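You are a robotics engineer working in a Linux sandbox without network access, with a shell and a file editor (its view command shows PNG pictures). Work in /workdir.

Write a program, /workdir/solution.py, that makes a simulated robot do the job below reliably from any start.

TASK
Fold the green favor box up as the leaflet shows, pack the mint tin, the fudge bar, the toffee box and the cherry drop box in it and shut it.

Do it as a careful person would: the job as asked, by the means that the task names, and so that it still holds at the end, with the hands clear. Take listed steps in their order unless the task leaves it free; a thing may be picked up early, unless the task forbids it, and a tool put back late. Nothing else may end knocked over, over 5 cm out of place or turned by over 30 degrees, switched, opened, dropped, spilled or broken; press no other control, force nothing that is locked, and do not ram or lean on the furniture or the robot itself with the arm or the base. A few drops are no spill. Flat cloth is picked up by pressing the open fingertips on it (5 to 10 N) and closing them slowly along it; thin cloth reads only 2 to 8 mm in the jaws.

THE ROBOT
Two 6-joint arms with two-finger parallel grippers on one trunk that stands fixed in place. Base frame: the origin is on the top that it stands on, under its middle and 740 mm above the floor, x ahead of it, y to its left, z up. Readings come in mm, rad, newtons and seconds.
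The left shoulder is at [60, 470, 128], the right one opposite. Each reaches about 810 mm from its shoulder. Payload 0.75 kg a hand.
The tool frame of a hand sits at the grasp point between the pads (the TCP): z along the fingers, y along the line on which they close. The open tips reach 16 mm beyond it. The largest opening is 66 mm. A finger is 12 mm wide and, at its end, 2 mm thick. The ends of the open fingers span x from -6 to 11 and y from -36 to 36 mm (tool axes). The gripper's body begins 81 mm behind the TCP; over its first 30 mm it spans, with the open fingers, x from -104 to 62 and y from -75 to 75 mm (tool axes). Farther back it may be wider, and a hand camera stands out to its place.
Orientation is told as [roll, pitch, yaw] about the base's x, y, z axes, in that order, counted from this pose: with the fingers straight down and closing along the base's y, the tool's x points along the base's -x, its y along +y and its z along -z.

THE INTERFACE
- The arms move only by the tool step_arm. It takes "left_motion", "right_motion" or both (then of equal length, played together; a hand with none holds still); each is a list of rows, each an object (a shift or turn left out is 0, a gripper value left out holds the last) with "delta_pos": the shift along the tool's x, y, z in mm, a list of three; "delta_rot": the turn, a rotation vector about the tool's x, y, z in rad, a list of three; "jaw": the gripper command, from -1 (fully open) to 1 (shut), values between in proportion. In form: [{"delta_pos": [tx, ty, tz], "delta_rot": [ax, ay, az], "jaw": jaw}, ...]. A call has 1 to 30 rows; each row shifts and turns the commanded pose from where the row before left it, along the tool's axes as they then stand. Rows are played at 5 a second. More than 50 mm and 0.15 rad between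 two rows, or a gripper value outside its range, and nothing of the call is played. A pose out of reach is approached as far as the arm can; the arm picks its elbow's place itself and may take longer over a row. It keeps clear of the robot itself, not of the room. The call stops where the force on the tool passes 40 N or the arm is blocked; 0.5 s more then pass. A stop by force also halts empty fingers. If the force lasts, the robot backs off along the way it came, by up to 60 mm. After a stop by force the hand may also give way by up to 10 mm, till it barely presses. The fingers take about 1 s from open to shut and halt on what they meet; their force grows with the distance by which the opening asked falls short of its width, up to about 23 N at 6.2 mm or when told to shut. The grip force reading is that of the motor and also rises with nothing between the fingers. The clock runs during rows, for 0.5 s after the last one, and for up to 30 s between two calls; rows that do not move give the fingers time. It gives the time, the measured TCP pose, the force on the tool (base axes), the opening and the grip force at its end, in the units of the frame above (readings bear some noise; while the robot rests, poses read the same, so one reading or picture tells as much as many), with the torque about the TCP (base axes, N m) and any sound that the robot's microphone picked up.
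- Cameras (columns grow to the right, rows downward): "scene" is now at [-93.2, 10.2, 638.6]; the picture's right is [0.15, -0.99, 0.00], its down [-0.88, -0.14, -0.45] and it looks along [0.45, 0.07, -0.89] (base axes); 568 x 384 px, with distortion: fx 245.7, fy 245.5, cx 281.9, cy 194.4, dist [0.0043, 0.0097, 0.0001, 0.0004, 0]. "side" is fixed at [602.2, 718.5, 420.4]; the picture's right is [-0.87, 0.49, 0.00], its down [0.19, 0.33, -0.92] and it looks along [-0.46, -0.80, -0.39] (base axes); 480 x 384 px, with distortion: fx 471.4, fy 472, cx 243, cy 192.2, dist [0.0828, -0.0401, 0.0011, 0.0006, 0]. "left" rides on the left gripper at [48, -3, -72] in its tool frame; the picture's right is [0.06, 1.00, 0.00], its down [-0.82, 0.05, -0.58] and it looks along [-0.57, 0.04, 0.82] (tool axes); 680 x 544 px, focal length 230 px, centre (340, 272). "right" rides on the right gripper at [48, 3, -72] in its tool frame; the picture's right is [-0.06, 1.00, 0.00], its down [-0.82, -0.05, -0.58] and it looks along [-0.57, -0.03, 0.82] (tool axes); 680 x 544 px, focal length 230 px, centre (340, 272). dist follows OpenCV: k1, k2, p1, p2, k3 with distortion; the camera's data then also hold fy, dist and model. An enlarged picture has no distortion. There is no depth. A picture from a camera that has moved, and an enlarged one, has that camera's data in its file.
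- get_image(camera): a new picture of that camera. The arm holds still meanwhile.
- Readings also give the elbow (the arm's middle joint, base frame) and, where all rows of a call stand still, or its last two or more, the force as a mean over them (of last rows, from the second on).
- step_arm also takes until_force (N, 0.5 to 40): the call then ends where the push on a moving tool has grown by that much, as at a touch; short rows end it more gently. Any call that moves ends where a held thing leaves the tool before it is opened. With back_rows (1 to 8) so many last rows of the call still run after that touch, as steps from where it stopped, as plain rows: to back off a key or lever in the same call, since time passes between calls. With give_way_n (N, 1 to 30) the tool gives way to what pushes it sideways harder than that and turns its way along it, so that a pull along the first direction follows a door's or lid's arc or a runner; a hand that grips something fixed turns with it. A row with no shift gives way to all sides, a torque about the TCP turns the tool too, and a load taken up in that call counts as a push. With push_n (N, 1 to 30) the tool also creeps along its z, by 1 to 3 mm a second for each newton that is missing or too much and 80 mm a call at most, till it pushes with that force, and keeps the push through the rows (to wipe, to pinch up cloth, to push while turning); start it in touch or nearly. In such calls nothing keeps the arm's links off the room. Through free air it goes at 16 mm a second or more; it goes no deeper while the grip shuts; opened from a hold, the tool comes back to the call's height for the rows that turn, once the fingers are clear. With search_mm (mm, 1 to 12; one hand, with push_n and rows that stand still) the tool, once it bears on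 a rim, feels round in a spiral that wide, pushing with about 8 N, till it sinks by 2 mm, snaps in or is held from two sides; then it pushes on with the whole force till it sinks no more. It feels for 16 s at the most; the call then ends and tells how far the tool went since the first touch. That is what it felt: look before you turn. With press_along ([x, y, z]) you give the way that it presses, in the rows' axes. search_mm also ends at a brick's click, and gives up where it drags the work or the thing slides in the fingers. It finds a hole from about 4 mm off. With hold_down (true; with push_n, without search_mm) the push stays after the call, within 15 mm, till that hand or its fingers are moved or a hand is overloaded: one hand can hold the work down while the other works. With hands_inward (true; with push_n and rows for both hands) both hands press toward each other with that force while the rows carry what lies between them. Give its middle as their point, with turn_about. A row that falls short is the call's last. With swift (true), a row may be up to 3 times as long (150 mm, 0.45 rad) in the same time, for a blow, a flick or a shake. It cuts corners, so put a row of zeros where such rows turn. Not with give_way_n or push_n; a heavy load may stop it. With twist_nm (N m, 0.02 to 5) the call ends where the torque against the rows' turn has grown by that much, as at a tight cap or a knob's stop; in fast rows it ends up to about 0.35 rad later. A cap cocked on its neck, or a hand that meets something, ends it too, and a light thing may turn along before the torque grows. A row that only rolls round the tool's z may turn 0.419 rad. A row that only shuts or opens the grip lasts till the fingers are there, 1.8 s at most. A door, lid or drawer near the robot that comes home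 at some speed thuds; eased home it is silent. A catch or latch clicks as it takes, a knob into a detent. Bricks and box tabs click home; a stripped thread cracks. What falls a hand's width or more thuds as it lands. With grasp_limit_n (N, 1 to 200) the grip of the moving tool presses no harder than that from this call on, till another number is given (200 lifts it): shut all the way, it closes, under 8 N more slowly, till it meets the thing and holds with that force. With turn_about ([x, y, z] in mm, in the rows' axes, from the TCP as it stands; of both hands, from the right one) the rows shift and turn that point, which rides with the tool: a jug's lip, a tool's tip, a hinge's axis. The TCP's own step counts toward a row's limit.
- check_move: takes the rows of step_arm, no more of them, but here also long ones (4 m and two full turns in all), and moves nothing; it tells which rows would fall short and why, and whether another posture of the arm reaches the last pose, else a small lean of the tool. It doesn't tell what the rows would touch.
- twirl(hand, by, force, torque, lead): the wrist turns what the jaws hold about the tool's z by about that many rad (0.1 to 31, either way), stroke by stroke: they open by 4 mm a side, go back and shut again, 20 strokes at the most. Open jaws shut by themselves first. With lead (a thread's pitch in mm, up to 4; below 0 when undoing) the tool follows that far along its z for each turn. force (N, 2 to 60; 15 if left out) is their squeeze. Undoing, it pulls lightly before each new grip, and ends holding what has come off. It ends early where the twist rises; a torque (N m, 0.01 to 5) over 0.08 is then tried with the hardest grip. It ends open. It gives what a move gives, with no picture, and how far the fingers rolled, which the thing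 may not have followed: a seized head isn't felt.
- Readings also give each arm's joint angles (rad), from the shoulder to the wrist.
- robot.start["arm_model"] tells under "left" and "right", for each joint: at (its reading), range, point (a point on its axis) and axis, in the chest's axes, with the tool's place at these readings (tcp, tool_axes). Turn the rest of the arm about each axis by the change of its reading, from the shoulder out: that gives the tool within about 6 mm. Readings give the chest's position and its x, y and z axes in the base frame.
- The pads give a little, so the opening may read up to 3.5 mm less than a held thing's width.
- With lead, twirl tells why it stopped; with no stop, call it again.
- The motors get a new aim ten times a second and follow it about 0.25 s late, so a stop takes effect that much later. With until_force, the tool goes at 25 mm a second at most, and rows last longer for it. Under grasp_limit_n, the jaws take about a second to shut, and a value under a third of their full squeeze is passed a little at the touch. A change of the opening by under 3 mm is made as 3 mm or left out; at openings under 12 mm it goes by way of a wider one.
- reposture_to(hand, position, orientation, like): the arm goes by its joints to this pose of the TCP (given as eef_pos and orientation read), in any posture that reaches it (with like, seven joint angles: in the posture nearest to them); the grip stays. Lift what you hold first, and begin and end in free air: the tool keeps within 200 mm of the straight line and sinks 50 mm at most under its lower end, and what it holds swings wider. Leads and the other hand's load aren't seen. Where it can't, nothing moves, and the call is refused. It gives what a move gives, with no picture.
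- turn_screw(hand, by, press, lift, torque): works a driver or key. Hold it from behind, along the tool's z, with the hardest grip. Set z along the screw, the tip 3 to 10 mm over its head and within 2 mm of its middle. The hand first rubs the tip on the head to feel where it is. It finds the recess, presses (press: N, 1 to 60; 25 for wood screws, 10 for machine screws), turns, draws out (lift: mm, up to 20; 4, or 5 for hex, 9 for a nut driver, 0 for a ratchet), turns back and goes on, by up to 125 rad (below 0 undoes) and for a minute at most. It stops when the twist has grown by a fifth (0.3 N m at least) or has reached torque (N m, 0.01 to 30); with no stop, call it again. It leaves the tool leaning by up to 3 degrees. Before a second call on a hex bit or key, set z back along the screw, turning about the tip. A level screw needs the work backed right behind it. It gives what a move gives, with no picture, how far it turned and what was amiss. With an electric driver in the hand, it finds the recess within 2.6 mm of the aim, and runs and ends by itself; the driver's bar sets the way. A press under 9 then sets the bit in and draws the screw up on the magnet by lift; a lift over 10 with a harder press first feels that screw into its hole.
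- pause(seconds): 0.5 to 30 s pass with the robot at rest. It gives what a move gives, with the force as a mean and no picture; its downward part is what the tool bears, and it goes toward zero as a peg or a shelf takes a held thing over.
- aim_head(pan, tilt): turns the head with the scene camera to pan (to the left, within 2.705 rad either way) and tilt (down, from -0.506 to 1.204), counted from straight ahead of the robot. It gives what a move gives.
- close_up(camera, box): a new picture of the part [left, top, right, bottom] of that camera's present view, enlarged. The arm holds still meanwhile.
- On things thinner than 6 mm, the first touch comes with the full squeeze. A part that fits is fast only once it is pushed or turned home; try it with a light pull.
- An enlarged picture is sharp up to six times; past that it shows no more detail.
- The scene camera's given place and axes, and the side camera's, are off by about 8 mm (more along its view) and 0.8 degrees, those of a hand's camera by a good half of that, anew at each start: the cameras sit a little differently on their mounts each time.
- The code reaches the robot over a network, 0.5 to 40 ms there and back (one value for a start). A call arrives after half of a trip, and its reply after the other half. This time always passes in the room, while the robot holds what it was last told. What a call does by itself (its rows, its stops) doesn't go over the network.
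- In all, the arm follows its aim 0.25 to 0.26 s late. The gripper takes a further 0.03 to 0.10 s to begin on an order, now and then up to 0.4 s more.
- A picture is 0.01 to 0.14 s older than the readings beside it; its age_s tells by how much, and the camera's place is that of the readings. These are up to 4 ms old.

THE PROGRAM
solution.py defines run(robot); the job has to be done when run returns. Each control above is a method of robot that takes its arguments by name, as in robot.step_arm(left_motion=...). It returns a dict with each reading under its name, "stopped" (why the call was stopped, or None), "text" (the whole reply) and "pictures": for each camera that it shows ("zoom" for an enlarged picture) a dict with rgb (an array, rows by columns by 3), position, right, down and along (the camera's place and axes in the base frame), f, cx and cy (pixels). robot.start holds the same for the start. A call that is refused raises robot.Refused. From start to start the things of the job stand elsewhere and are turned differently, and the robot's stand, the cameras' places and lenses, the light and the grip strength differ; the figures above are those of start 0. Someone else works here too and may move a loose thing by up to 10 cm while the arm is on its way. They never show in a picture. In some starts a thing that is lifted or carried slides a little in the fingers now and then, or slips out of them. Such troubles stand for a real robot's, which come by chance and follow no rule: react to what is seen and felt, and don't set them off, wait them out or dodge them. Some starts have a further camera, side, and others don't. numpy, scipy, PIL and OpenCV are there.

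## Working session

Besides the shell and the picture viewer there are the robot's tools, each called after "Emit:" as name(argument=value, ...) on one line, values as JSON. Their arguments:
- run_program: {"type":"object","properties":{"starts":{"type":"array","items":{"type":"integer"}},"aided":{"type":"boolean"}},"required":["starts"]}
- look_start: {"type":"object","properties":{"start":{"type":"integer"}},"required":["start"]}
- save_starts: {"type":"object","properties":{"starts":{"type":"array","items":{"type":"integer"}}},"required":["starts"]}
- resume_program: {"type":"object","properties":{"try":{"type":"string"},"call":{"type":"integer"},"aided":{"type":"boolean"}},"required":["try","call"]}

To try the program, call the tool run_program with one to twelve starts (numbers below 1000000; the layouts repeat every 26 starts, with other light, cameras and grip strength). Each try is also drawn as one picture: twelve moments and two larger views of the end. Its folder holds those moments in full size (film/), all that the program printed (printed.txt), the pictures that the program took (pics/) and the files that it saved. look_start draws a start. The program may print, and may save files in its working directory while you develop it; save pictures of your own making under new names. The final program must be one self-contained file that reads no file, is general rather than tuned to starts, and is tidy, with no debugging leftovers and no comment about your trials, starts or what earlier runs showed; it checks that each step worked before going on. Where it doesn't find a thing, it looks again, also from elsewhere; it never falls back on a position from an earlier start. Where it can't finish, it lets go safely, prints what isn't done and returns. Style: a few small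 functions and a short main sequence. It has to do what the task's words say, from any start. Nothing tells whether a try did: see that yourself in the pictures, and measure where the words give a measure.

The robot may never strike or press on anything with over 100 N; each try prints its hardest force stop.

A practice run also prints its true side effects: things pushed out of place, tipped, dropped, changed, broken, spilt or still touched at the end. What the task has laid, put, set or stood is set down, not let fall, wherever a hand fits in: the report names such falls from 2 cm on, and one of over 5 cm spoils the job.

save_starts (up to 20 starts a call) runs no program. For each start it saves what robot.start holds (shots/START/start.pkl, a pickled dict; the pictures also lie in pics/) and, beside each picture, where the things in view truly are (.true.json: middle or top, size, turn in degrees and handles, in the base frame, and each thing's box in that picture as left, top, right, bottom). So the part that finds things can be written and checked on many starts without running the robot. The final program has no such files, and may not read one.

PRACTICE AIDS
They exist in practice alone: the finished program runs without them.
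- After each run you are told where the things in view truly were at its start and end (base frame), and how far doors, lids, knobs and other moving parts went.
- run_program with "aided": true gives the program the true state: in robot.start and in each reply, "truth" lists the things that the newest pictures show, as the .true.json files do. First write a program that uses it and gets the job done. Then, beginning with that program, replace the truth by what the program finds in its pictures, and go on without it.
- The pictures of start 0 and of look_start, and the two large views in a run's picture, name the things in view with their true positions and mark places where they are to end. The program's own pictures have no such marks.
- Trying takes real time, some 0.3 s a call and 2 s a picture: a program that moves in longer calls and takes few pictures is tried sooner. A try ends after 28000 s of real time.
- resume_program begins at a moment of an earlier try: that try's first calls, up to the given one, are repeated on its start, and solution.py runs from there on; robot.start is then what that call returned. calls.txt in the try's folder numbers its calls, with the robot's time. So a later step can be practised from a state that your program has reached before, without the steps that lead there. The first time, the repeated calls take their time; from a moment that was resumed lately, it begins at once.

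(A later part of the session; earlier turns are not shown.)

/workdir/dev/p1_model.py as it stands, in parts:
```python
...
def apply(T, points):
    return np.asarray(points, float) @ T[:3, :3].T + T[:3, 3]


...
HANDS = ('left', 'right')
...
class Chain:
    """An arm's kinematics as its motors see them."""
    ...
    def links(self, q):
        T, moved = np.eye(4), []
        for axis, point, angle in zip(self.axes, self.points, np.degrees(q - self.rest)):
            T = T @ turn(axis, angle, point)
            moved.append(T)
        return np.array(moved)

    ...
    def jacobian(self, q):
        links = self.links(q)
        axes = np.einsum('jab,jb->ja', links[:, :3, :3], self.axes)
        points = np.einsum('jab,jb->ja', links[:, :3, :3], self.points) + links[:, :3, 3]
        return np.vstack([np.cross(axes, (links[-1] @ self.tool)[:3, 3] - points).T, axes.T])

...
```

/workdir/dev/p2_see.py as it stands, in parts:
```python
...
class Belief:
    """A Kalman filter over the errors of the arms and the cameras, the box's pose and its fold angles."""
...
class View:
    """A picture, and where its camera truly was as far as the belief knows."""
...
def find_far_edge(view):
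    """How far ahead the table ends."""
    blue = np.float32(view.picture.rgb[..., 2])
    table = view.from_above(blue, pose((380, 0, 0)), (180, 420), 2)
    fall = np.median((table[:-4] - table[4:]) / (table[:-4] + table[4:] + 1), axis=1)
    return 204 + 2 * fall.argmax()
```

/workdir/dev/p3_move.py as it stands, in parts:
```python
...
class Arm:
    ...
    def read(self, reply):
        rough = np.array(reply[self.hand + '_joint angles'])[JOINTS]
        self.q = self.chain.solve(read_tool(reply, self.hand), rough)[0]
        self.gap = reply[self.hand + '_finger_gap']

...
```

```bash
cd /workdir; cat dev/p4_cal.py dev/p5_fold.py dev/dbg.py dev/col.py
```

```text
# ---------------------------------------------------------------- getting ready

def hand(arm, tip, out=0, ahead=0, roll=0):
    """A pose of the fingertips. Upright, the fingers point down and close along x, with the camera on the
    arm's own side. The hand is rolled about the fingers, then leant out to that side and ahead to +x."""
    upright = pose(axes=np.c_[arm.side * Y, arm.side * X, -Z])
    return pose(tip) @ turn(Y, ahead) @ turn(X, -arm.side * out) @ turn(Z, arm.side * roll) @ upright


def place_blank(rig):
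    view = rig.scene_view()
    match, place = find_blank(view)
    if match < 0.6:
        raise Failed('the flat box is not in sight')
    rig.belief.reset('box', [20, 20, 0.01, 0.01, 0.01, 5], [place[0], place[1], 0, 0, 0, place[2]])
    view.fit_box((6, 4, 3, 2))


def calibrate(rig):
    """Learns where the fingertips and the cameras truly are, from views of the flat blank."""
    stances = (((250, 190, 150), 20, 0, 20), ((300, 170, 110), 30, 25, 60), ((290, 130, 70), 10, 10, 95),
               ((230, 150, 70), 50, 0, 0), ((200, 150, 90), 25, -15, -70), ((230, 130, 110), 20, 0, 0))
    for k, ((x, y, z), *lean) in enumerate(stances):
        rig.move({arm: [hand(arm, (x, arm.side * y, z), *lean)] for arm in rig.arms})
        if k == 0:
            place_blank(rig)
        for arm in rig.arms:
            view = rig.hand_view(arm)
            fingers = rig.belief.fit(view.finger_edges, (20, 12, 6, 3, 2) if k == 0 else (4, 2)) if k < 3 else 1
            before = arm.tip()
            share = view.fit_box((40, 30, 20, 12, 8, 5, 3, 2) if k < 3 else (12, 6, 3, 2))
            log('cal', k, arm.hand, round(fingers, 2), round(share, 2), (arm.tip() - before)[:3, 3])
    share = rig.scene_view(apply(rig.belief.box(), EDGE_POINT)).fit_box((8, 4, 2))
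    log('scene', share, rig.belief['box'])


# ---------------------------------------------------------------- folding

def polar(centre, radius, angle, below=0):
    """A point of a panel that has turned up by an angle about centre, as (outward, up), or one below it."""
    c, s = np.cos(np.radians(angle)), np.sin(np.radians(angle))
    return centre[0] + radius * c + below * s, centre[1] + radius * s - below * c


def raised(T, height):
    return pose((0, 0, height)) @ T


def backed(T, distance):
    return T @ pose((0, 0, -distance))


def press(rig, spots, force=9, clear=45):
    """Sets fingertips down on the card."""
    rig.move({arm: [raised(T, clear), raised(T, 8)] for arm, T in spots.items()})
    rig.move({arm: [T] for arm, T in spots.items()}, speed=40)
    rig.move({arm: [T] for arm, T in spots.items()}, push={arm: (0, 0, -force) for arm in spots})


def lift_off(rig, *arms, height=60):
    rig.move({arm: [arm.goal, raised(arm.goal, 10)] for arm in arms}, speed=60)
    rig.move({arm: [raised(arm.goal, height)] for arm in arms})


def look(rig, shift=4, yaw=2, **folds):
    """Finds the box anew from the head."""
    rig.belief.reset('box', [shift, shift, 0.01, 0.01, 0.01, yaw])
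    view = rig.scene_view(np.vstack([apply(T, EDGE_POINT[EDGE_PANEL == k]) for k, T in enumerate(rig.belief.panels())]))
    share = view.fit_box((20, 12, 8, 4, 2))
    log('look', round(share, 2), rig.belief['box'], {k: round(v) for k, v in rig.belief.angles().items() if abs(v) > 1})
    return share


def expect(rig, spread, angles):
    for name, angle in angles.items():
        rig.belief.reset(name, spread, angle)


def drag(rig, arms, x, y):
    """Slides the box to a place, squarely, under fingertips that press on it."""
    for _ in range(4):
        now = rig.belief['box']
        if np.hypot(x - now[0], y - now[1]) < 4 and abs(now[5]) < 2:
            return
        box, goal = rig.belief.box(), pose((x, y, 0))
        way = [between(box, goal, share) @ np.linalg.inv(box) for share in (0.25, 0.5, 0.75, 1)]
        rig.move({arm: [pose(apply(T, arm.goal[:3, 3]), arm.goal[:3, :3]) for T in way] for arm in arms},
                 speed=50, push={arm: arm.push for arm in arms})
        rig.belief.x[rig.belief.index['box']] = x, y, 0, 0, 0, 0
        look(rig, 8, 4)
    raise Failed('the box does not slide into place')


def square_up(rig, x, y):
    spots = {arm: arm.at((-10, 70, 3), 90, 30, 90) for arm in rig.arms}
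    rig.swing({arm: raised(T, 60) for arm, T in spots.items()}, gap={arm: 0 for arm in rig.arms})
    press(rig, spots, 4)
    drag(rig, rig.arms, x, y)
    lift_off(rig, *rig.arms)


def under_front(arm, radius, angle, crease):
    x, z = polar((crease, 1.5), radius, angle, 3)
    return arm.at((x, 35, z), 50, 50)


def start_back_crease(rig):
    """Lifts the floor by its overhanging front while the back wall is held down."""
    left, right = rig.arms
    rig.move({right: [under_front(right, 195, 15, -54), under_front(right, 190, -6, -54)]})
    press(rig, {left: left.at((-70, -25, 3), 115, 35, 90)})
    rig.move({right: [under_front(right, 156, -6, -54)]}, speed=40)
    arc = [under_front(right, radius, angle, -54) for radius, angle in ((150, 5), (145, 20), (142, 35), (140, 50), (140, 65))]
    rig.move({right: arc}, speed=70)
    rig.wait(4)
    rig.move({right: [arc[-2], arc[-3], under_front(right, 150, 20, -54), under_front(right, 200, 15, -54)]})
    lift_off(rig, left, height=120)


def raise_back(rig):
    left, right = rig.arms
    box = rig.belief.box()
    rig.move({right: [right.at((140, 150, 130), 70, 40)]})
    spot = left.at((59, 0, 3.5), 35, 53)
    tilted = [box @ turn(Y, -angle, (-54, 0, 0)) @ np.linalg.inv(box) @ spot for angle in (42, 30, 20, 10, 4)]
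    rig.swing({left: tilted[0]}, gap={left: OPEN})
    rig.move({left: tilted[1:]}, speed=70)
    press(rig, {left: spot}, clear=8)
    expect(rig, 6, {'back': 26})
    look(rig)
    start = rig.belief.angles()['back']

    def behind(angle, radius, y, below, bearing, lean):
        x, z = polar((54, 1.5), radius, angle, below)
        return right.at((-x, y, z), bearing, lean)

    rig.swing({right: raised(behind(start, 115, 150, 18, 92, 63), 90)})
    rig.move({right: [behind(start, 115, 145, 18, 92, 63)]}); snap(rig, 'ready', (-120, -80, 60), 400, ('side', 'right'))
    way = [(start + 2, 115, 112, 18, 92, 66), (start + 10, 114, 92, 18, 95, 73), (48, 108, 76, 12, 102, 78), (62, 95, 68, 6, 112, 78),
           (80, 70, 65, 4, 122, 72), (95, 47, 65, 3, 125, 68), (110, 45, 65, 3, 125, 66), (125, 44, 65, 3, 125, 64), (140, 44, 65, 3, 125, 62)]
    for w in way:
        rig.move({right: [behind(*w)]}, speed=60); state(rig, str(w[0]))
        if w[0] in (48, 80, 140): snap(rig, str(w[0]), (-80, -40, 70), 400, ('side',))
    rig.wait(15); state(rig, 'held')
    rig.move({right: [behind(*w) for w in way[-2:-5:-1]] + [behind(70, 47, 100, 10, 125, 66)]}); snap(rig, 'rest', (-50, 0, 70), 450, ('side', 'scene'))


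# ---- development only
import pickle, sys, time, os
np.set_printoptions(precision=1, suppress=True, linewidth=220)
LOG = open('log.txt', 'w') if __name__ != '__main__' else sys.stdout
def log(*a):
    print(*a, file=LOG); LOG.flush()
def overlay(view, name=None):
    im = view.picture.rgb[..., ::-1].copy()
    which, locate, normal = view.outline()
    for u, v in locate(): im[int(v + .5), int(u + .5)] = (0, 0, 255)
    if name: cv2.imwrite(name, im)
    return im
def true_box(truth):
    M={'left front ear':(79.1,-113.4),'right front ear':(79.1,113.4),'left outer wall':(0,-120.1),'right outer wall':(0,120.1),'left wall top':(0,-149.8),'right wall top':(0,149.8),'left inner wall':(0,-179.1),'right inner wall':(0,179.1),'left back ear':(-79.1,-113.4),'right back ear':(-79.1,113.4),'':(0,0)}
    A=[];B=[]
    for t in truth:
        n=t['name'][len('green favor box '):]
        if t['name'].startswith('green') and n in M: A.append(complex(*M[n]));B.append(complex(*t['centre'][:2]))
    A=np.array(A);B=np.array(B); r=((B-B.mean())*np.conj(A-A.mean())).sum(); r/=abs(r); o=B.mean()-r*A.mean()
    return np.array([o.real,o.imag,np.degrees(np.angle(r))])
TN = {'front wall':'front','back wall':'back','lid':'lid'}
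for w_, m_ in (('left','-'),('right','+')):
    TN.update({w_+' front ear':'front ear'+m_, w_+' back ear':'back ear'+m_, w_+' outer wall':'outer'+m_, w_+' wall top':'top'+m_, w_+' inner wall':'inner'+m_, w_+' lid wing':'wing'+m_})
def truth_line(reply):
    out = []
    for t in reply.get('truth') or []:
        n = t['name'][len('green favor box '):]
        if t['name'] == 'green favor box': out.insert(0, f"box{t['centre']}y{t['yaw']-90:.0f}t{t['tilt']}")
        elif 'now' in t and abs(t['now']) > 0.5: out.append(f"{TN.get(n, n)}={t['now']:.0f}")
    return ' '.join(out)
class Counted:
    def __init__(self, robot, n=0):
        self.r, self.n, self.start, self.last = robot, n, robot.start, robot.start
        self.Refused = robot.Refused
    def __getattr__(self, k):
        def f(**a):
            self.n += 1; self.last = getattr(self.r, k)(**a)
            if 'sound' in self.last['text'] or 'click' in self.last['text']: log('  SOUND', [l for l in self.last['text'].split('\n') if 'sound' in l or 'click' in l])
            return self.last
        return f
def ckpt(rig, name):
    robot = rig.robot; rig.robot = None
    d = dict(n=robot.n, rig={k: v for k, v in rig.__dict__.items() if k not in ('belief', 'arms', 'left', 'right', 'scene')}, scene=rig.scene.__dict__,
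             x=rig.belief.x, P=rig.belief.P, start=rig.first, arms=[{k: v for k, v in a.__dict__.items() if k not in ('belief', 'chain')} for a in rig.arms])
    pickle.dump(d, open(f'ck_{name}.pkl', 'wb')); rig.robot = robot; log('CKPT', name, 'call', robot.n, 't', rig.reply['time_s'])
def fresh(robot):
    rig = Rig(Counted(robot)); rig.first = robot.start; return rig
def restore(robot, path):
    d = pickle.load(open(path, 'rb'))
    class F: start = d['start']
    rig = Rig(F); rig.__dict__.update(d['rig']); rig.robot = Counted(robot, d['n']); rig.belief.x, rig.belief.P = d['x'], d['P']; rig.scene.__dict__ = d['scene']
    for a, s in zip(rig.arms, d['arms']): s.pop('goal', 0); a.__dict__.update(s)
    return rig
SNAPS = []
def state(rig, tag=''):
    B = np.linalg.inv(rig.belief.box())
    log(f'{tag:10s}', *[f"{a.hand[0].upper()}{(B @ a.tip())[:3, 3]} e{(B[:3,:3] @ (a.tip() - a.goal)[:3, 3]) if a.goal is not None else ''} F{np.round(rig.reply[a.hand + '_force']).astype(int)} g{a.gap:.0f}" for a in rig.arms], '|', truth_line(rig.robot.last))
def snap(rig, tag='', at=(0, 0, 30), size=330, cams=('side', 'scene')):
    P = apply(rig.belief.box(), at); ims = []
    for cam in cams:
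        if cam in HANDS:
            im = rig.robot.get_image(camera=cam)['pictures'][cam]['rgb']
        else:
            pic = rig.first['pictures'][cam]; H, W = pic['rgb'].shape[:2]; d = P - pic['position']; z = d @ pic['along']
            c = np.array([pic['cx'] + pic['f'] * (d @ pic['right']) / z, pic['cy'] + pic['f'] * (d @ pic['down']) / z]); w = min(W, size * pic['f'] / z); h = w * H / W
            x = float(np.clip(c[0] - w / 2, 0, W - w)); y = float(np.clip(c[1] - h / 2, 0, H - h))
            im = rig.robot.close_up(camera=cam, box=[x, y, x + w, y + h])['pictures']['zoom']['rgb']
        im = cv2.resize((255 * (im[..., ::-1] / 255.) ** .75).astype(np.uint8), (400, 300), interpolation=cv2.INTER_AREA)
        cv2.putText(im, tag, (4, 16), 0, .55, (0, 0, 255), 2); SNAPS.append(im)
    n = 4 if len(SNAPS) > 3 else len(SNAPS); L = SNAPS + [0 * SNAPS[0]] * (-len(SNAPS) % n)
    cv2.imwrite('snaps.png', np.vstack([np.hstack(L[i:i + n]) for i in range(0, len(L), n)]))
    state(rig, tag)
def run(robot):
    import traceback
    try: experiment(robot)
    except Exception: log(traceback.format_exc()[-900:])
TRACE = []
_play = Rig.play
def play(self, rows, gap=None):
    _play(self, rows, gap)
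    for arm in rows:
        TRACE.append(dict(hand=arm.hand, q=arm.q.copy(), aim=arm.aim.copy(), sent=arm.chain.solve(arm.command, arm.aim)[0], heading=arm.heading.copy(), push=arm.push.copy(), t=self.reply['time_s'], F=self.reply[arm.hand + '_force'], tip=arm.tip(), n=len(rows[arm])))
    pickle.dump(TRACE, open('trace.pkl', 'wb'))
Rig.play = play
import pickle, glob, itertools
for f in sorted(glob.glob('/workdir/dev/p[1-4]_*.py')): exec(open(f).read())
from scipy.spatial import ConvexHull
np.set_printoptions(precision=0, suppress=True, linewidth=200)
ST = pickle.load(open('/workdir/shots/24/start.pkl','rb')); CH = {h: Chain(ST,h) for h in HANDS}
def cube(x,y,z): return np.array(list(itertools.product(x,y,z)),float)
def parts(gap):
    P = {}
    for s,n in ((1,'f+'),(-1,'f-')):
        g = gap/2
        f = np.vstack([cube((-5.5,5.5),(g,g+2.5),(0,)), cube((-22,17.5),(g,g+24.5),(-50,))])
        P[n] = f*(1,s,1)
        P[n+'u'] = np.vstack([cube((-22,17.5),(g+2,g+24.5),(-50,)), cube((-27,24),(g+3,g+27),(-68,)), cube((-24,18),(g,g+27),(-95,))])*(1,s,1)
    P['rail'] = cube((-24,20),(-75,75),(-95,-119)); P['motor'] = cube((-30,30),(-38,38),(-119,-216))
    P['d405'] = np.vstack([cube((-107,-60),(-23,23),(-100,-145)), cube((-20,),(-23,23),(-115,-150))]); P['cam'] = cube((26,60),(-19,19),(-76,-110))
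    return P
def hull(p): return ConvexHull(p).equations
def dist(p, eq): return (p @ eq[:,:3].T + eq[:,3]).max(1)
def surf(p):
    h = ConvexHull(p); out=[]
    for t in h.simplices:
        a,b,c = p[t]; n = max(2,int(max(np.linalg.norm(a-b),np.linalg.norm(a-c),np.linalg.norm(b-c))/7))
        out += [a+(b-a)*i/n+(c-a)*j/n for i in range(n+1) for j in range(n+1-i)]
    return np.array(out)
_C = {}
def model(gap):
    if gap not in _C: _C[gap] = {n:(hull(p),surf(p),p) for n,p in parts(gap).items()}
    return _C[gap]
PP = {}
for k,n in enumerate(NAMES):
    r,c = np.nonzero(PANEL_MAP[::3,::3]==k); o=np.array(PANELS[n][3],float)
    e=np.vstack([np.linspace(a,b,2+int(np.linalg.norm(a-b)/2)) for a,b in zip(o,np.roll(o,-1,0))])
    q=np.vstack([np.c_[c*3-280,r*3-240],e]); PP[n]=np.c_[q,np.full(len(q),1.5)]
def ik(h, T):
    ch=CH[h]; best=None
    for r6 in (0,1.5,-1.5):
      for r4 in (0,):
        sh=ch.points[1]; d=T[:3,3]-216*T[:3,2]-sh
        q0=ch.rest.copy(); q0[3]=r4; q0[5]=r6
        q,m=ch.solve(T@np.linalg.inv(FINGERTIP),q0)
        marg=np.minimum(q-ch.range[:,0],ch.range[:,1]-q).min()
        sc=m*10+(0 if marg>0.05 else 100)+abs(q[3])+0.1*abs(q[5])+(50 if q[4]<0 else 0)
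        if best is None or sc<best[0]: best=(sc,q,m,marg,np.linalg.norm(d))
    return best[1:]
def check(tag, ang, L=None, R=None, box=(270,0,0), lim=12, doik=True):
    B = pose((box[0],box[1],0))@turn(Z,box[2]); poses = panel_poses(ang); out=[]
    pts = {n: apply(poses[n],PP[n]) for n in NAMES}
    for h,a in (('left',L),('right',R)):
        if a is None: continue
        T,gap = a; M=model(gap); I=np.linalg.inv(T); s=h[0].upper()+':'
        if doik:
            q,m,marg,reach = ik(h,B@T); s+=f'q{np.degrees(q)} r{reach:.0f}'+(' UNREACH' if m>1 else '')+(' LIMIT' if marg<0.05 else '')
        for n,(eq,sf,v) in M.items():
            z=apply(T,v)[:,2].min()
            if z<lim and n[0]!='f' or z<-0.5 or (z<4 and n[-1]=='u'): s+=f' {n}/table{z:.0f}'
            for pn,p in pts.items():
                if p[:,2].max()<4: continue
                d=dist(apply(I,p),eq).min()-1.5
                if d<lim: s+=f' {n}/{pn}:{d:.0f}'
            w=apply(B@T,sf); d=(np.hypot(w[:,0]-(30-0.2*w[:,2]),w[:,1])-np.where(w[:,2]<25,45,20)).min()
            if d<25: s+=f' {n}/pole{d:.0f}'
        out.append(s)
    if L is not None and R is not None:
        d,n=min((dist(apply(np.linalg.inv(L[0])@R[0],sf),eq).min(),a+'-'+b) for a,(eq,_,_) in model(L[1]).items() for b,(_,sf,_) in model(R[1]).items())
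        out.append(f'hands {d:.0f} {n}')
    print(tag, ' | '.join(out))
def G(tip,bearing,lean,roll=0,gap=0,finger=0): return grasp(tip,bearing,lean,roll)@pose((0,-finger*gap/2,0)), gap
def cs(a): return np.cos(np.radians(a)), np.sin(np.radians(a))
```

View /workdir/start0/pics/000_scene.png

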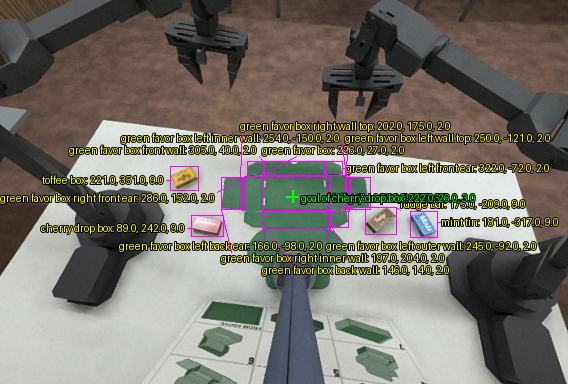

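```bash
cd /workdir; cat dev/tab.py; ls runs; ls tmp | head -50; cat runs/017_start24/log.txt | cut -c1-260; ls runs/017_start24
```

```text
import pickle, json
for f in ('p1_model','p2_see'): exec(open(f'dev/{f}.py').read())
ims=[]
for s in range(26):
    st=pickle.load(open(f'shots/{s}/start.pkl','rb'))
    b=Belief({h:Chain(st,h) for h in HANDS}); v=View(b,st['pictures']['scene'])
    im=v.from_above(v.picture.rgb,pose((200,0,0)),(300,560),4)[::-1,::-1,::-1].copy()
    for x in (0,200,400): cv2.line(im,(0,int((500-x)/4)),(280,int((500-x)/4)),(0,0,255),1)
    for y in (-300,0,300): cv2.line(im,(int((560-y)/4),0),(int((560-y)/4),150),(255,0,0),1)
    cv2.putText(im,str(s),(2,14),0,.5,(0,255,255),2); ims.append(im)
ims+= [0*ims[0]]*4
cv2.imwrite('tmp/v.png',np.vstack([np.hstack(ims[i:i+5]) for i in range(0,30,5)]))
003_start0
004_start0
005_start0
006_start5
007_start5
008_start0
008_start24
009_start24
010_start24
011_start24
012_start24
013_start24
014_start24
015_start24
016_start24
017_start24
c.py
cal1.pkl
m0.png
m1.png
m2.png
rect.npy
rect.png
v.png
look 0.46 [269.3  59.4   0.    0.    0.   -0.2] {'back': 28}
ready      L[61.  -3.5  7.9] e[ 2.8 -4.   4.4] F[ 0 -1 21] g66 R[-163.4 -145.9   38.6] e[ 0.8 -0.9 -0.4] F[1 1 4] g0 | box[267.0, 62.0, 2.0]y0t0 outer+=1 outer-=1 back=10 lid=-4
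29.71538219508843 L[61.2 -3.4  8. ] e[ 3.  -3.9  4.5] F[ 0  0 21] g66 R[-161.2 -111.8   39.8] e[ 1.7  0.2 -3.1] F[-1 -5  4] g0 | box[267.0, 62.0, 2.0]y0t0 lid=-4 outer+=1 outer-=1 back=10
37.71538219508843 L[61.2 -3.4  8. ] e[ 3.  -3.9  4.5] F[ 0  0 21] g66 R[-153.4  -92.4   55.3] e[ 1.8 -0.4 -1.7] F[-1 -5  4] g0 | box[267.0, 62.0, 2.0]y0t0 lid=-4 outer+=1 outer-=1 back=10
48         L[61.3 -3.4  8. ] e[ 3.1 -3.9  4.5] F[ 0 -1 21] g66 R[-133.8  -76.5   72.3] e[ 1.4 -0.5 -1.4] F[ 0 -6  4] g0 | box[267.0, 62.0, 2.0]y0t0 lid=-4 back=10 outer+=1 outer-=1
48         L[61.3 -3.4  8. ] e[ 3.1 -3.9  4.5] F[ 0 -1 21] g66 R[-133.8  -76.5   72.3] e[ 1.4 -0.5 -1.4] F[ 0 -6  4] g0 | box[267.0, 62.0, 2.0]y0t0 lid=-4 back=10 outer+=1 outer-=1
62         L[61.4 -3.4  8. ] e[ 3.2 -3.9  4.5] F[ 1 -1 21] g66 R[-103.8  -68.2   79.4] e[ 0.1 -0.2 -3.1] F[ 1 -3 -4] g0 | box[267.0, 62.0, 2.0]y0t0 back=10 lid=-4 outer+=1 outer-=1
80         L[61.4 -3.4  8. ] e[ 3.2 -3.9  4.5] F[ 0 -1 20] g66 R[-68.9 -64.6  68.2] e[ 1.2  0.4 -1.5] F[ 0 -6  2] g0 | box[267.0, 62.0, 2.0]y0t0 back=10 outer-=1 lid=-4 outer+=1
80         L[61.4 -3.4  8. ] e[ 3.2 -3.9  4.5] F[ 0 -1 20] g66 R[-68.9 -64.6  68.2] e[ 1.2  0.4 -1.5] F[ 0 -6  2] g0 | box[267.0, 62.0, 2.0]y0t0 back=10 outer-=1 lid=-4 outer+=1
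95         L[61.5 -3.4  8. ] e[ 3.3 -3.9  4.5] F[ 0  0 21] g66 R[-51.  -65.5  46.5] e[ 1.9 -0.5 -2.1] F[ 0 -6  2] g0 | box[267.0, 62.0, 2.0]y0t0 outer-=1 back=10 lid=-4
110        L[61.5 -3.4  8. ] e[ 3.3 -3.9  4.5] F[ 0  0 22] g66 R[-40.4 -64.3  43.5] e[ 1.   0.7 -1.3] F[-2 -3 -3] g0 | box[267.0, 62.0, 2.0]y0t0 outer-=1 back=10 outer+=1
125        L[61.5 -3.3  8. ] e[ 3.3 -3.8  4.5] F[ 1 -1 22] g66 R[-30.1 -64.5  38.6] e[ 1.1  0.5 -0.7] F[-2 -6  1] g0 | box[267.0, 62.0, 2.0]y0t0 outer-=1 back=10 outer+=1
140        L[61.5 -3.3  8. ] e[ 3.3 -3.8  4.5] F[ 1 -1 20] g66 R[-21.  -65.7  32. ] e[ 1.2 -0.7 -0.1] F[-2 -6  2] g0 | box[267.0, 62.0, 2.0]y0t0 outer-=1 back=10 outer+=1
140        L[61.5 -3.3  8. ] e[ 3.3 -3.8  4.5] F[ 1 -1 20] g66 R[-21.  -65.7  32. ] e[ 1.2 -0.7 -0.1] F[-2 -6  2] g0 | box[267.0, 62.0, 2.0]y0t0 outer-=1 back=10 outer+=1
held       L[61.6 -3.   8. ] e[ 3.4 -3.5  4.5] F[ 0  0 22] g66 R[-19.5 -63.8  32. ] e[ 2.8  1.2 -0.1] F[-2 -3  1] g0 | box[267.0, 62.0, 2.0]y0t0 outer-=1 back=10 outer+=1
rest       L[61.6 -3.   8. ] e[ 3.4 -3.5  4.5] F[ 1 -1 22] g66 R[ -75.7 -100.4   41.7] e[ 3.8 -0.4 -0.5] F[ 1  6 -5] g0 | box[267.0, 62.0, 2.0]y0t0 outer-=1 back=10 outer+=1
CKPT back call 73 t 108.5
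calls.txt
ck_back.pkl
film
film.png
log.txt
pics
printed.txt
snaps.png
solution.py
trace.pkl
```

```bash
cd /workdir; cat > tmp/c.py <<'E'
import pickle, json
for f in ('p1_model','p2_see'): exec(open(f'dev/{f}.py').read())
for s in range(26):
    st=pickle.load(open(f'shots/{s}/start.pkl','rb'))
    b=Belief({h:Chain(st,h) for h in HANDS}); v=View(b,st['pictures']['scene'])
    import glob
    th=json.load(open(glob.glob(f'shots/{s}/pics/*scene.true.json')[0]))['things']
    o=[f"{t['name'][:4]}({t['centre'][0]:.0f},{t['centre'][1]:.0f},{t.get('yaw',0):.0f})" for t in th if not t['name'].startswith('green favor box ')]
    print(s, find_far_edge(v), 'side' in st['pictures'], *o)
print([t for t in th if 'leaf' in t['name'] or 'mint' in t['name']])
E
python3 tmp/c.py; python3 dev/tab.py
```

```text
0 414 True gree(226,27,99) mint(181,-317,-153) fudg(175,-209,-44) toff(221,351,131) cher(89,242,-93)
1 392 True gree(223,-13,79) mint(277,-246,25) fudg(107,-317,-98) toff(136,320,153) cher(287,281,132)
2 352 True gree(178,5,67) mint(254,-357,57) fudg(26,-249,147) toff(162,310,91) cher(307,250,17)
3 410 True gree(242,-32,100) mint(195,-305,-110) fudg(254,-413,9) toff(164,260,-3) cher(268,266,169)
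4 350 True gree(177,-7,73) mint(242,-267,24) fudg(23,-182,-178) toff(217,301,11) cher(103,346,11)
5 402 True gree(274,98,115) mint(182,-308,54) fudg(301,-346,-158) toff(295,372,-5) cher(77,316,61)
6 360 True gree(222,-74,74) mint(228,-429,20) fudg(77,-267,-157) toff(188,369,-25) cher(167,226,-78)
7 344 True gree(220,-121,85) mint(80,-299,0) fudg(235,-371,-94) toff(225,150,79) cher(113,320,68)
8 370 True gree(201,6,121) mint(87,-304,114) fudg(207,-342,-148) toff(214,378,-158) cher(81,330,-154)
9 404 True gree(269,13,121) mint(239,-232,65) fudg(90,-223,-95) toff(221,365,8) cher(71,149,-143)
10 402 True gree(243,-31,58) mint(171,-289,-143) fudg(345,-277,113) toff(321,225,58) cher(86,277,73)
11 386 True gree(264,-20,66) mint(285,-310,-92) fudg(313,-438,-135) toff(54,249,-58) cher(202,362,-98)
12 352 True gree(173,-8,87) mint(201,-425,142) fudg(297,-240,105) toff(62,280,73) cher(237,323,-154)
13 398 True gree(226,-41,56) mint(203,-439,-61) fudg(126,-285,114) toff(197,299,-112) cher(301,239,-131)
14 356 True gree(171,-24,108) mint(301,-195,86) fudg(280,-336,-74) toff(115,266,100) cher(-1,216,-46)
15 348 True gree(195,-5,81) mint(272,-214,153) fudg(155,-314,8) toff(312,154,130) cher(274,250,166)
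16 350 True gree(208,-30,90) mint(233,-315,-48) fudg(142,-334,-105) toff(117,328,-106) cher(78,213,-122)
17 398 True gree(273,-3,61) mint(213,-304,-89) fudg(79,-283,-53) toff(243,235,-169) cher(35,307,-125)
18 350 True gree(190,52,119) mint(116,-332,-158) fudg(81,-240,50) toff(259,279,176) cher(133,328,146)
19 402 True gree(246,55,97) mint(312,-305,10) fudg(221,-240,-165) toff(316,339,43) cher(86,256,-15)
20 304 True gree(162,11,81) mint(122,-286,-12) fudg(245,-244,-134) toff(2,231,-23) cher(134,340,-162)
21 338 True gree(171,-18,118) mint(160,-354,-51) fudg(67,-242,9) toff(97,300,151) cher(275,328,121)
22 340 True gree(155,23,79) mint(296,-265,15) fudg(122,-277,32) toff(193,320,40) cher(71,288,70)
23 394 True gree(212,28,61) mint(13,-240,-44) fudg(330,-249,132) toff(280,373,145) cher(172,252,-110)
24 344 True gree(223,-11,93) mint(26,-306,116) fudg(167,-274,-66) toff(62,231,-8) cher(72,339,111)
25 348 True gree(241,-69,115) mint(166,-320,-142) fudg(268,-503,-46) toff(283,327,91) cher(113,264,177)
[{'name': 'mint tin', 'centre': [166.0, -320.0, 9.0], 'size': [60.0, 40.0, 17.0], 'yaw': -142.0, 'tilt': 0, 'foot_top_z': [0.0, 17.0], 'box': [378, 227, 406, 252]}]
```

View /workdir/tmp/v.png

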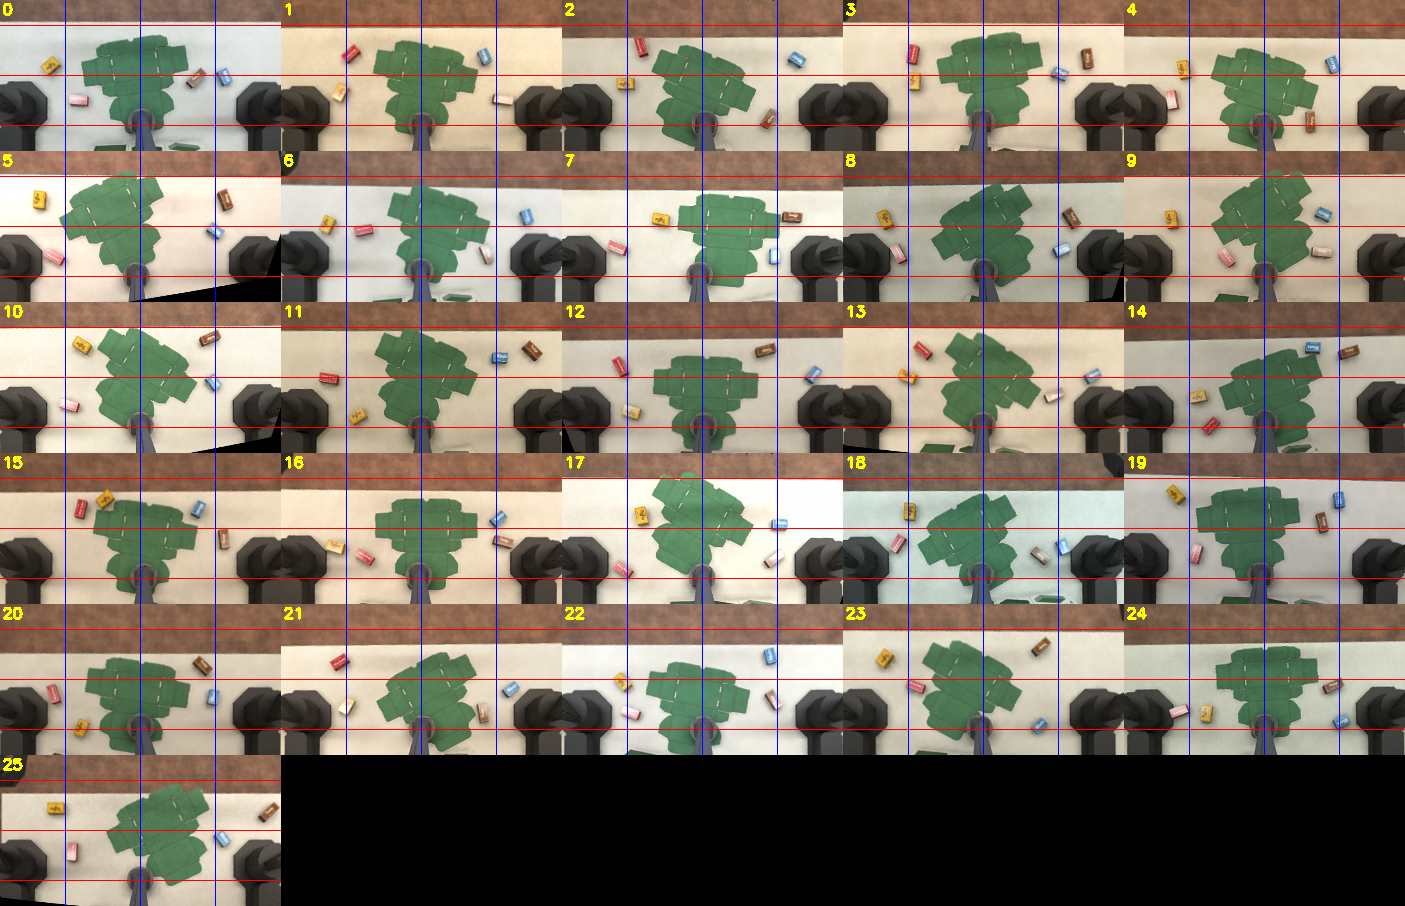

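```bash
cd /workdir; sed -n '/^def experiment/,$p' runs/015_start24/solution.py; cut -c1-250 runs/015_start24/log.txt; sed -n '/^def experiment/,$p' runs/016_start24/solution.py;  sed -n '/^def experiment/,$p' runs/010_start24/solution.py | head -60
```

```text
def experiment(robot):
    rig = restore(robot, '/workdir/runs/014_start24/ck_over.pkl'); L, R = rig.arms
    B = rig.belief.box(); V = lambda v: B[:3, :3] @ np.array(v, float)
    hold = lambda z, x=-10: B @ grasp((x, 40, z), 120, 40, 0)
    rig.move({L: [L.goal @ pose((0, 0, -15)), hold(20, -45), hold(5, -45)]}); rig.move({L: [L.goal]}, push={L: (0, 0, -9)})
    def fin(r, a, y=-40): return B @ grasp((54 + r * np.cos(np.radians(a)), y, 1.5 + r * np.sin(np.radians(a))), -50, 50 - max(0, a - 90) * 0.2, 0)
    rig.move({R: [fin(80, 10), fin(75, -12)]})
    rig.move({R: [fin(50, -17)]}, speed=40)
    def ang(): return [t['now'] for t in rig.robot.last['truth'] if t['name'].endswith('front wall')]
    def arc(a, b, sp=60): rig.move({R: [fin(46, c) for c in np.linspace(a, b, 2 + int(abs(a - b) / 12))[1:]]}, speed=sp)
    last = -17
    for a, wait in ((40, 0), (70, 0), (100, 0), (125, 0), (125, 10), (150, 0), (150, 0), (168, 0), (168, 20)):
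        arc(last, a); m = ang(); e = (R.tip() - R.goal)[:3, 3]; F = rig.reply['right_force']
        if wait: rig.robot.pause(seconds=wait)
        last = max(-12, a - 110)
        arc(a, last, 100); r = ang(); rig.robot.pause(seconds=5); r2 = ang()
        log(a, wait, m, e, F, 'finger at', last, 'rest', r, r2)
    rig.robot.pause(seconds=30); snap(rig, '30s', (80, -20, 20), 250, ('side',))
    rig.robot.pause(seconds=30); state(rig, '60s'); ckpt(rig, 'front')
40 0 [30.6] [  4.4  -6.  -13.8] [12.3, 3.2, -7.6] finger at -12 rest [9.6] [8.4]
70 0 [59.6] [ 4.7 -2.3 -9.6] [11.8, 5.3, -3.7] finger at -12 rest [26.7] [26.7]
100 0 [89.1] [ 4.6 -1.2 -3.1] [11.8, 7.3, 0.3] finger at -10 rest [42.7] [42.7]
125 0 [111.7] [ 6.3  0.3 -1.7] [9.6, 5.2, 1.4] finger at 15 rest [54.8] [54.8]
125 10 [112.4] [ 5.4  0.7 -1.6] [9.1, 4.9, -0.2] finger at 15 rest [66.7] [66.7]
150 0 [134.5] [6.4 1.  3.7] [7.2, 2.3, 4.2] finger at 40 rest [70.9] [70.9]
150 0 [134.9] [ 5.1 -0.6  4.8] [7.5, 4.4, 3.0] finger at 40 rest [73.1] [73.1]
168 0 [140.3] [11.3  3.5 12.6] [7.8, -2.3, 21.0] finger at 58 rest [76.5] [76.5]
168 20 [140.5] [10.1  3.6 13.4] [7.7, -1.5, 20.4] finger at 58 rest [87.9] [87.9]
30s        L[-48.6  40.    6.5] e[-3.6 -0.   1.5] F[-1  1 15] g66 R[ 79.  -40.9  38.5] e[ 0.6 -0.9 -2. ] F[-8 -5  1] g0 | box[262.0, -18.0, 2.0]y-2t0 front=88 front ear-=-14 front ear+=-14
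60s        L[-48.6  40.    6.5] e[-3.6 -0.   1.5] F[-1  1 15] g66 R[ 79.  -40.9  38.5] e[ 0.6 -0.9 -2. ] F[-8 -5  1] g0 | box[262.0, -18.0, 2.0]y-2t0 front=88 front ear-=-14 front ear+=-14
CKPT front call 61 t 154.9
def experiment(robot):
    rig = restore(robot, '/workdir/runs/010_start24/ck_cal.pkl'); L, R = rig.arms
    edge = find_far_edge(rig.scene_view()); log('edge', edge)
    square_up(rig, edge - 82, 60); state(rig, 'square'); ckpt(rig, 'square')
    start_back_crease(rig); ckpt(rig, 'crease')
def experiment(robot):
    rig = fresh(robot); L, R = rig.arms
    calibrate(rig); ckpt(rig, 'cal')
    B = rig.belief.box()
    for out, roll in ((40, 0), (5, 90)):
        c = np.array([0, 110, 70.])
        rig.move({a: [B @ hand(a, c * (1, a.side, 1), out, 0, roll)] for a in rig.arms})
        for sp in (30, 100):
            for d in (Z, X, Y):
                for k in (15, -15):
                    rig.move({a: [B @ hand(a, (c + k * d) * (1, a.side, 1), out, 0, roll)] for a in rig.arms}, speed=sp)
                    log(sp, d * k, *[f'{(a.tip() - a.goal)[:3, 3]} {(a.q - a.sent) * 1000} {a.heading}' for a in rig.arms])
    def lower(p, out): return B @ hand(R, p, out, 0, 90) @ pose((0, 33, 0))
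    rig.move({L: [B @ hand(L, (0, 30, 20), 35)], R: [lower((0, -215, 50), 20)]})
    rig.move({L: [B @ hand(L, (0, 30, 6), 35)], R: [lower((0, -212, 15), 52)]})
    rig.move({L: [B @ hand(L, (0, 30, 6), 35)]}, push={L: (0, 0, -6)}); state(rig, 'hold'); ckpt(rig, 'hold')
    rig.move({R: [lower((0, -212, 0), 52)]}, speed=30); state(rig, 'down')
    for v in (-207, -202, -197, -190):
        rig.move({R: [lower((0, v, -1), 52)]}, speed=15); snap(rig, f'v{v}', (0, -195, 10), 120, ('right',))
    for a in (10, 20, 40, 60):
        rig.move({R: [lower((0, -93 - 95 * np.cos(np.radians(a)), 95 * np.sin(np.radians(a))), 52)]}, speed=30); snap(rig, f'a{a}', (0, -150, 20), 200, ('right',))
```

```bash
cd /workdir; ls runs/*/trace.pkl; cat > tmp/c.py <<'E'
import pickle, glob
exec(open('dev/p1_model.py').read())
np.set_printoptions(precision=0, suppress=True, linewidth=220)
ST = pickle.load(open('/workdir/shots/24/start.pkl','rb')); CH = {h: Chain(ST,h) for h in HANDS}
for f in sorted(glob.glob('runs/*/trace.pkl'))[-3:]:
    T=pickle.load(open(f,'rb')); print(f,len(T))
    for t in T[:40]:
        if np.abs(t['push']).max()>0: continue
        ch=CH[t['hand']]; J=ch.jacobian(t['q'])
        L=ch.links(t['q']); w=apply(L[3],ch.points[4]); r=np.hypot(*(w-ch.points[1])[:2]); rt=np.hypot(*(t['tip'][:3,3]-ch.points[1])[:2])
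        print(t['hand'][0], f"{r:.0f} {rt:.0f}", t['heading'].astype(int), (t['sent']-t['q'])*1000, t['n'])
E
python3 tmp/c.py | head -90
```

```text
runs/010_start24/trace.pkl
runs/011_start24/trace.pkl
runs/012_start24/trace.pkl
runs/013_start24/trace.pkl
runs/014_start24/trace.pkl
runs/015_start24/trace.pkl
runs/017_start24/trace.pkl
runs/014_start24/trace.pkl 21Traceback (most recent call last):
  File "/workdir/tmp/c.py", line 10, in <module>
    L=ch.links(t['q']); w=apply(L[3],ch.points[4]); r=np.hypot(*(w-ch.points[1])[:2]); rt=np.hypot(*(t['tip'][:3,3]-ch.points[1])[:2])
                                                                                                     ~^^^^^^^
KeyError: 'tip'
```

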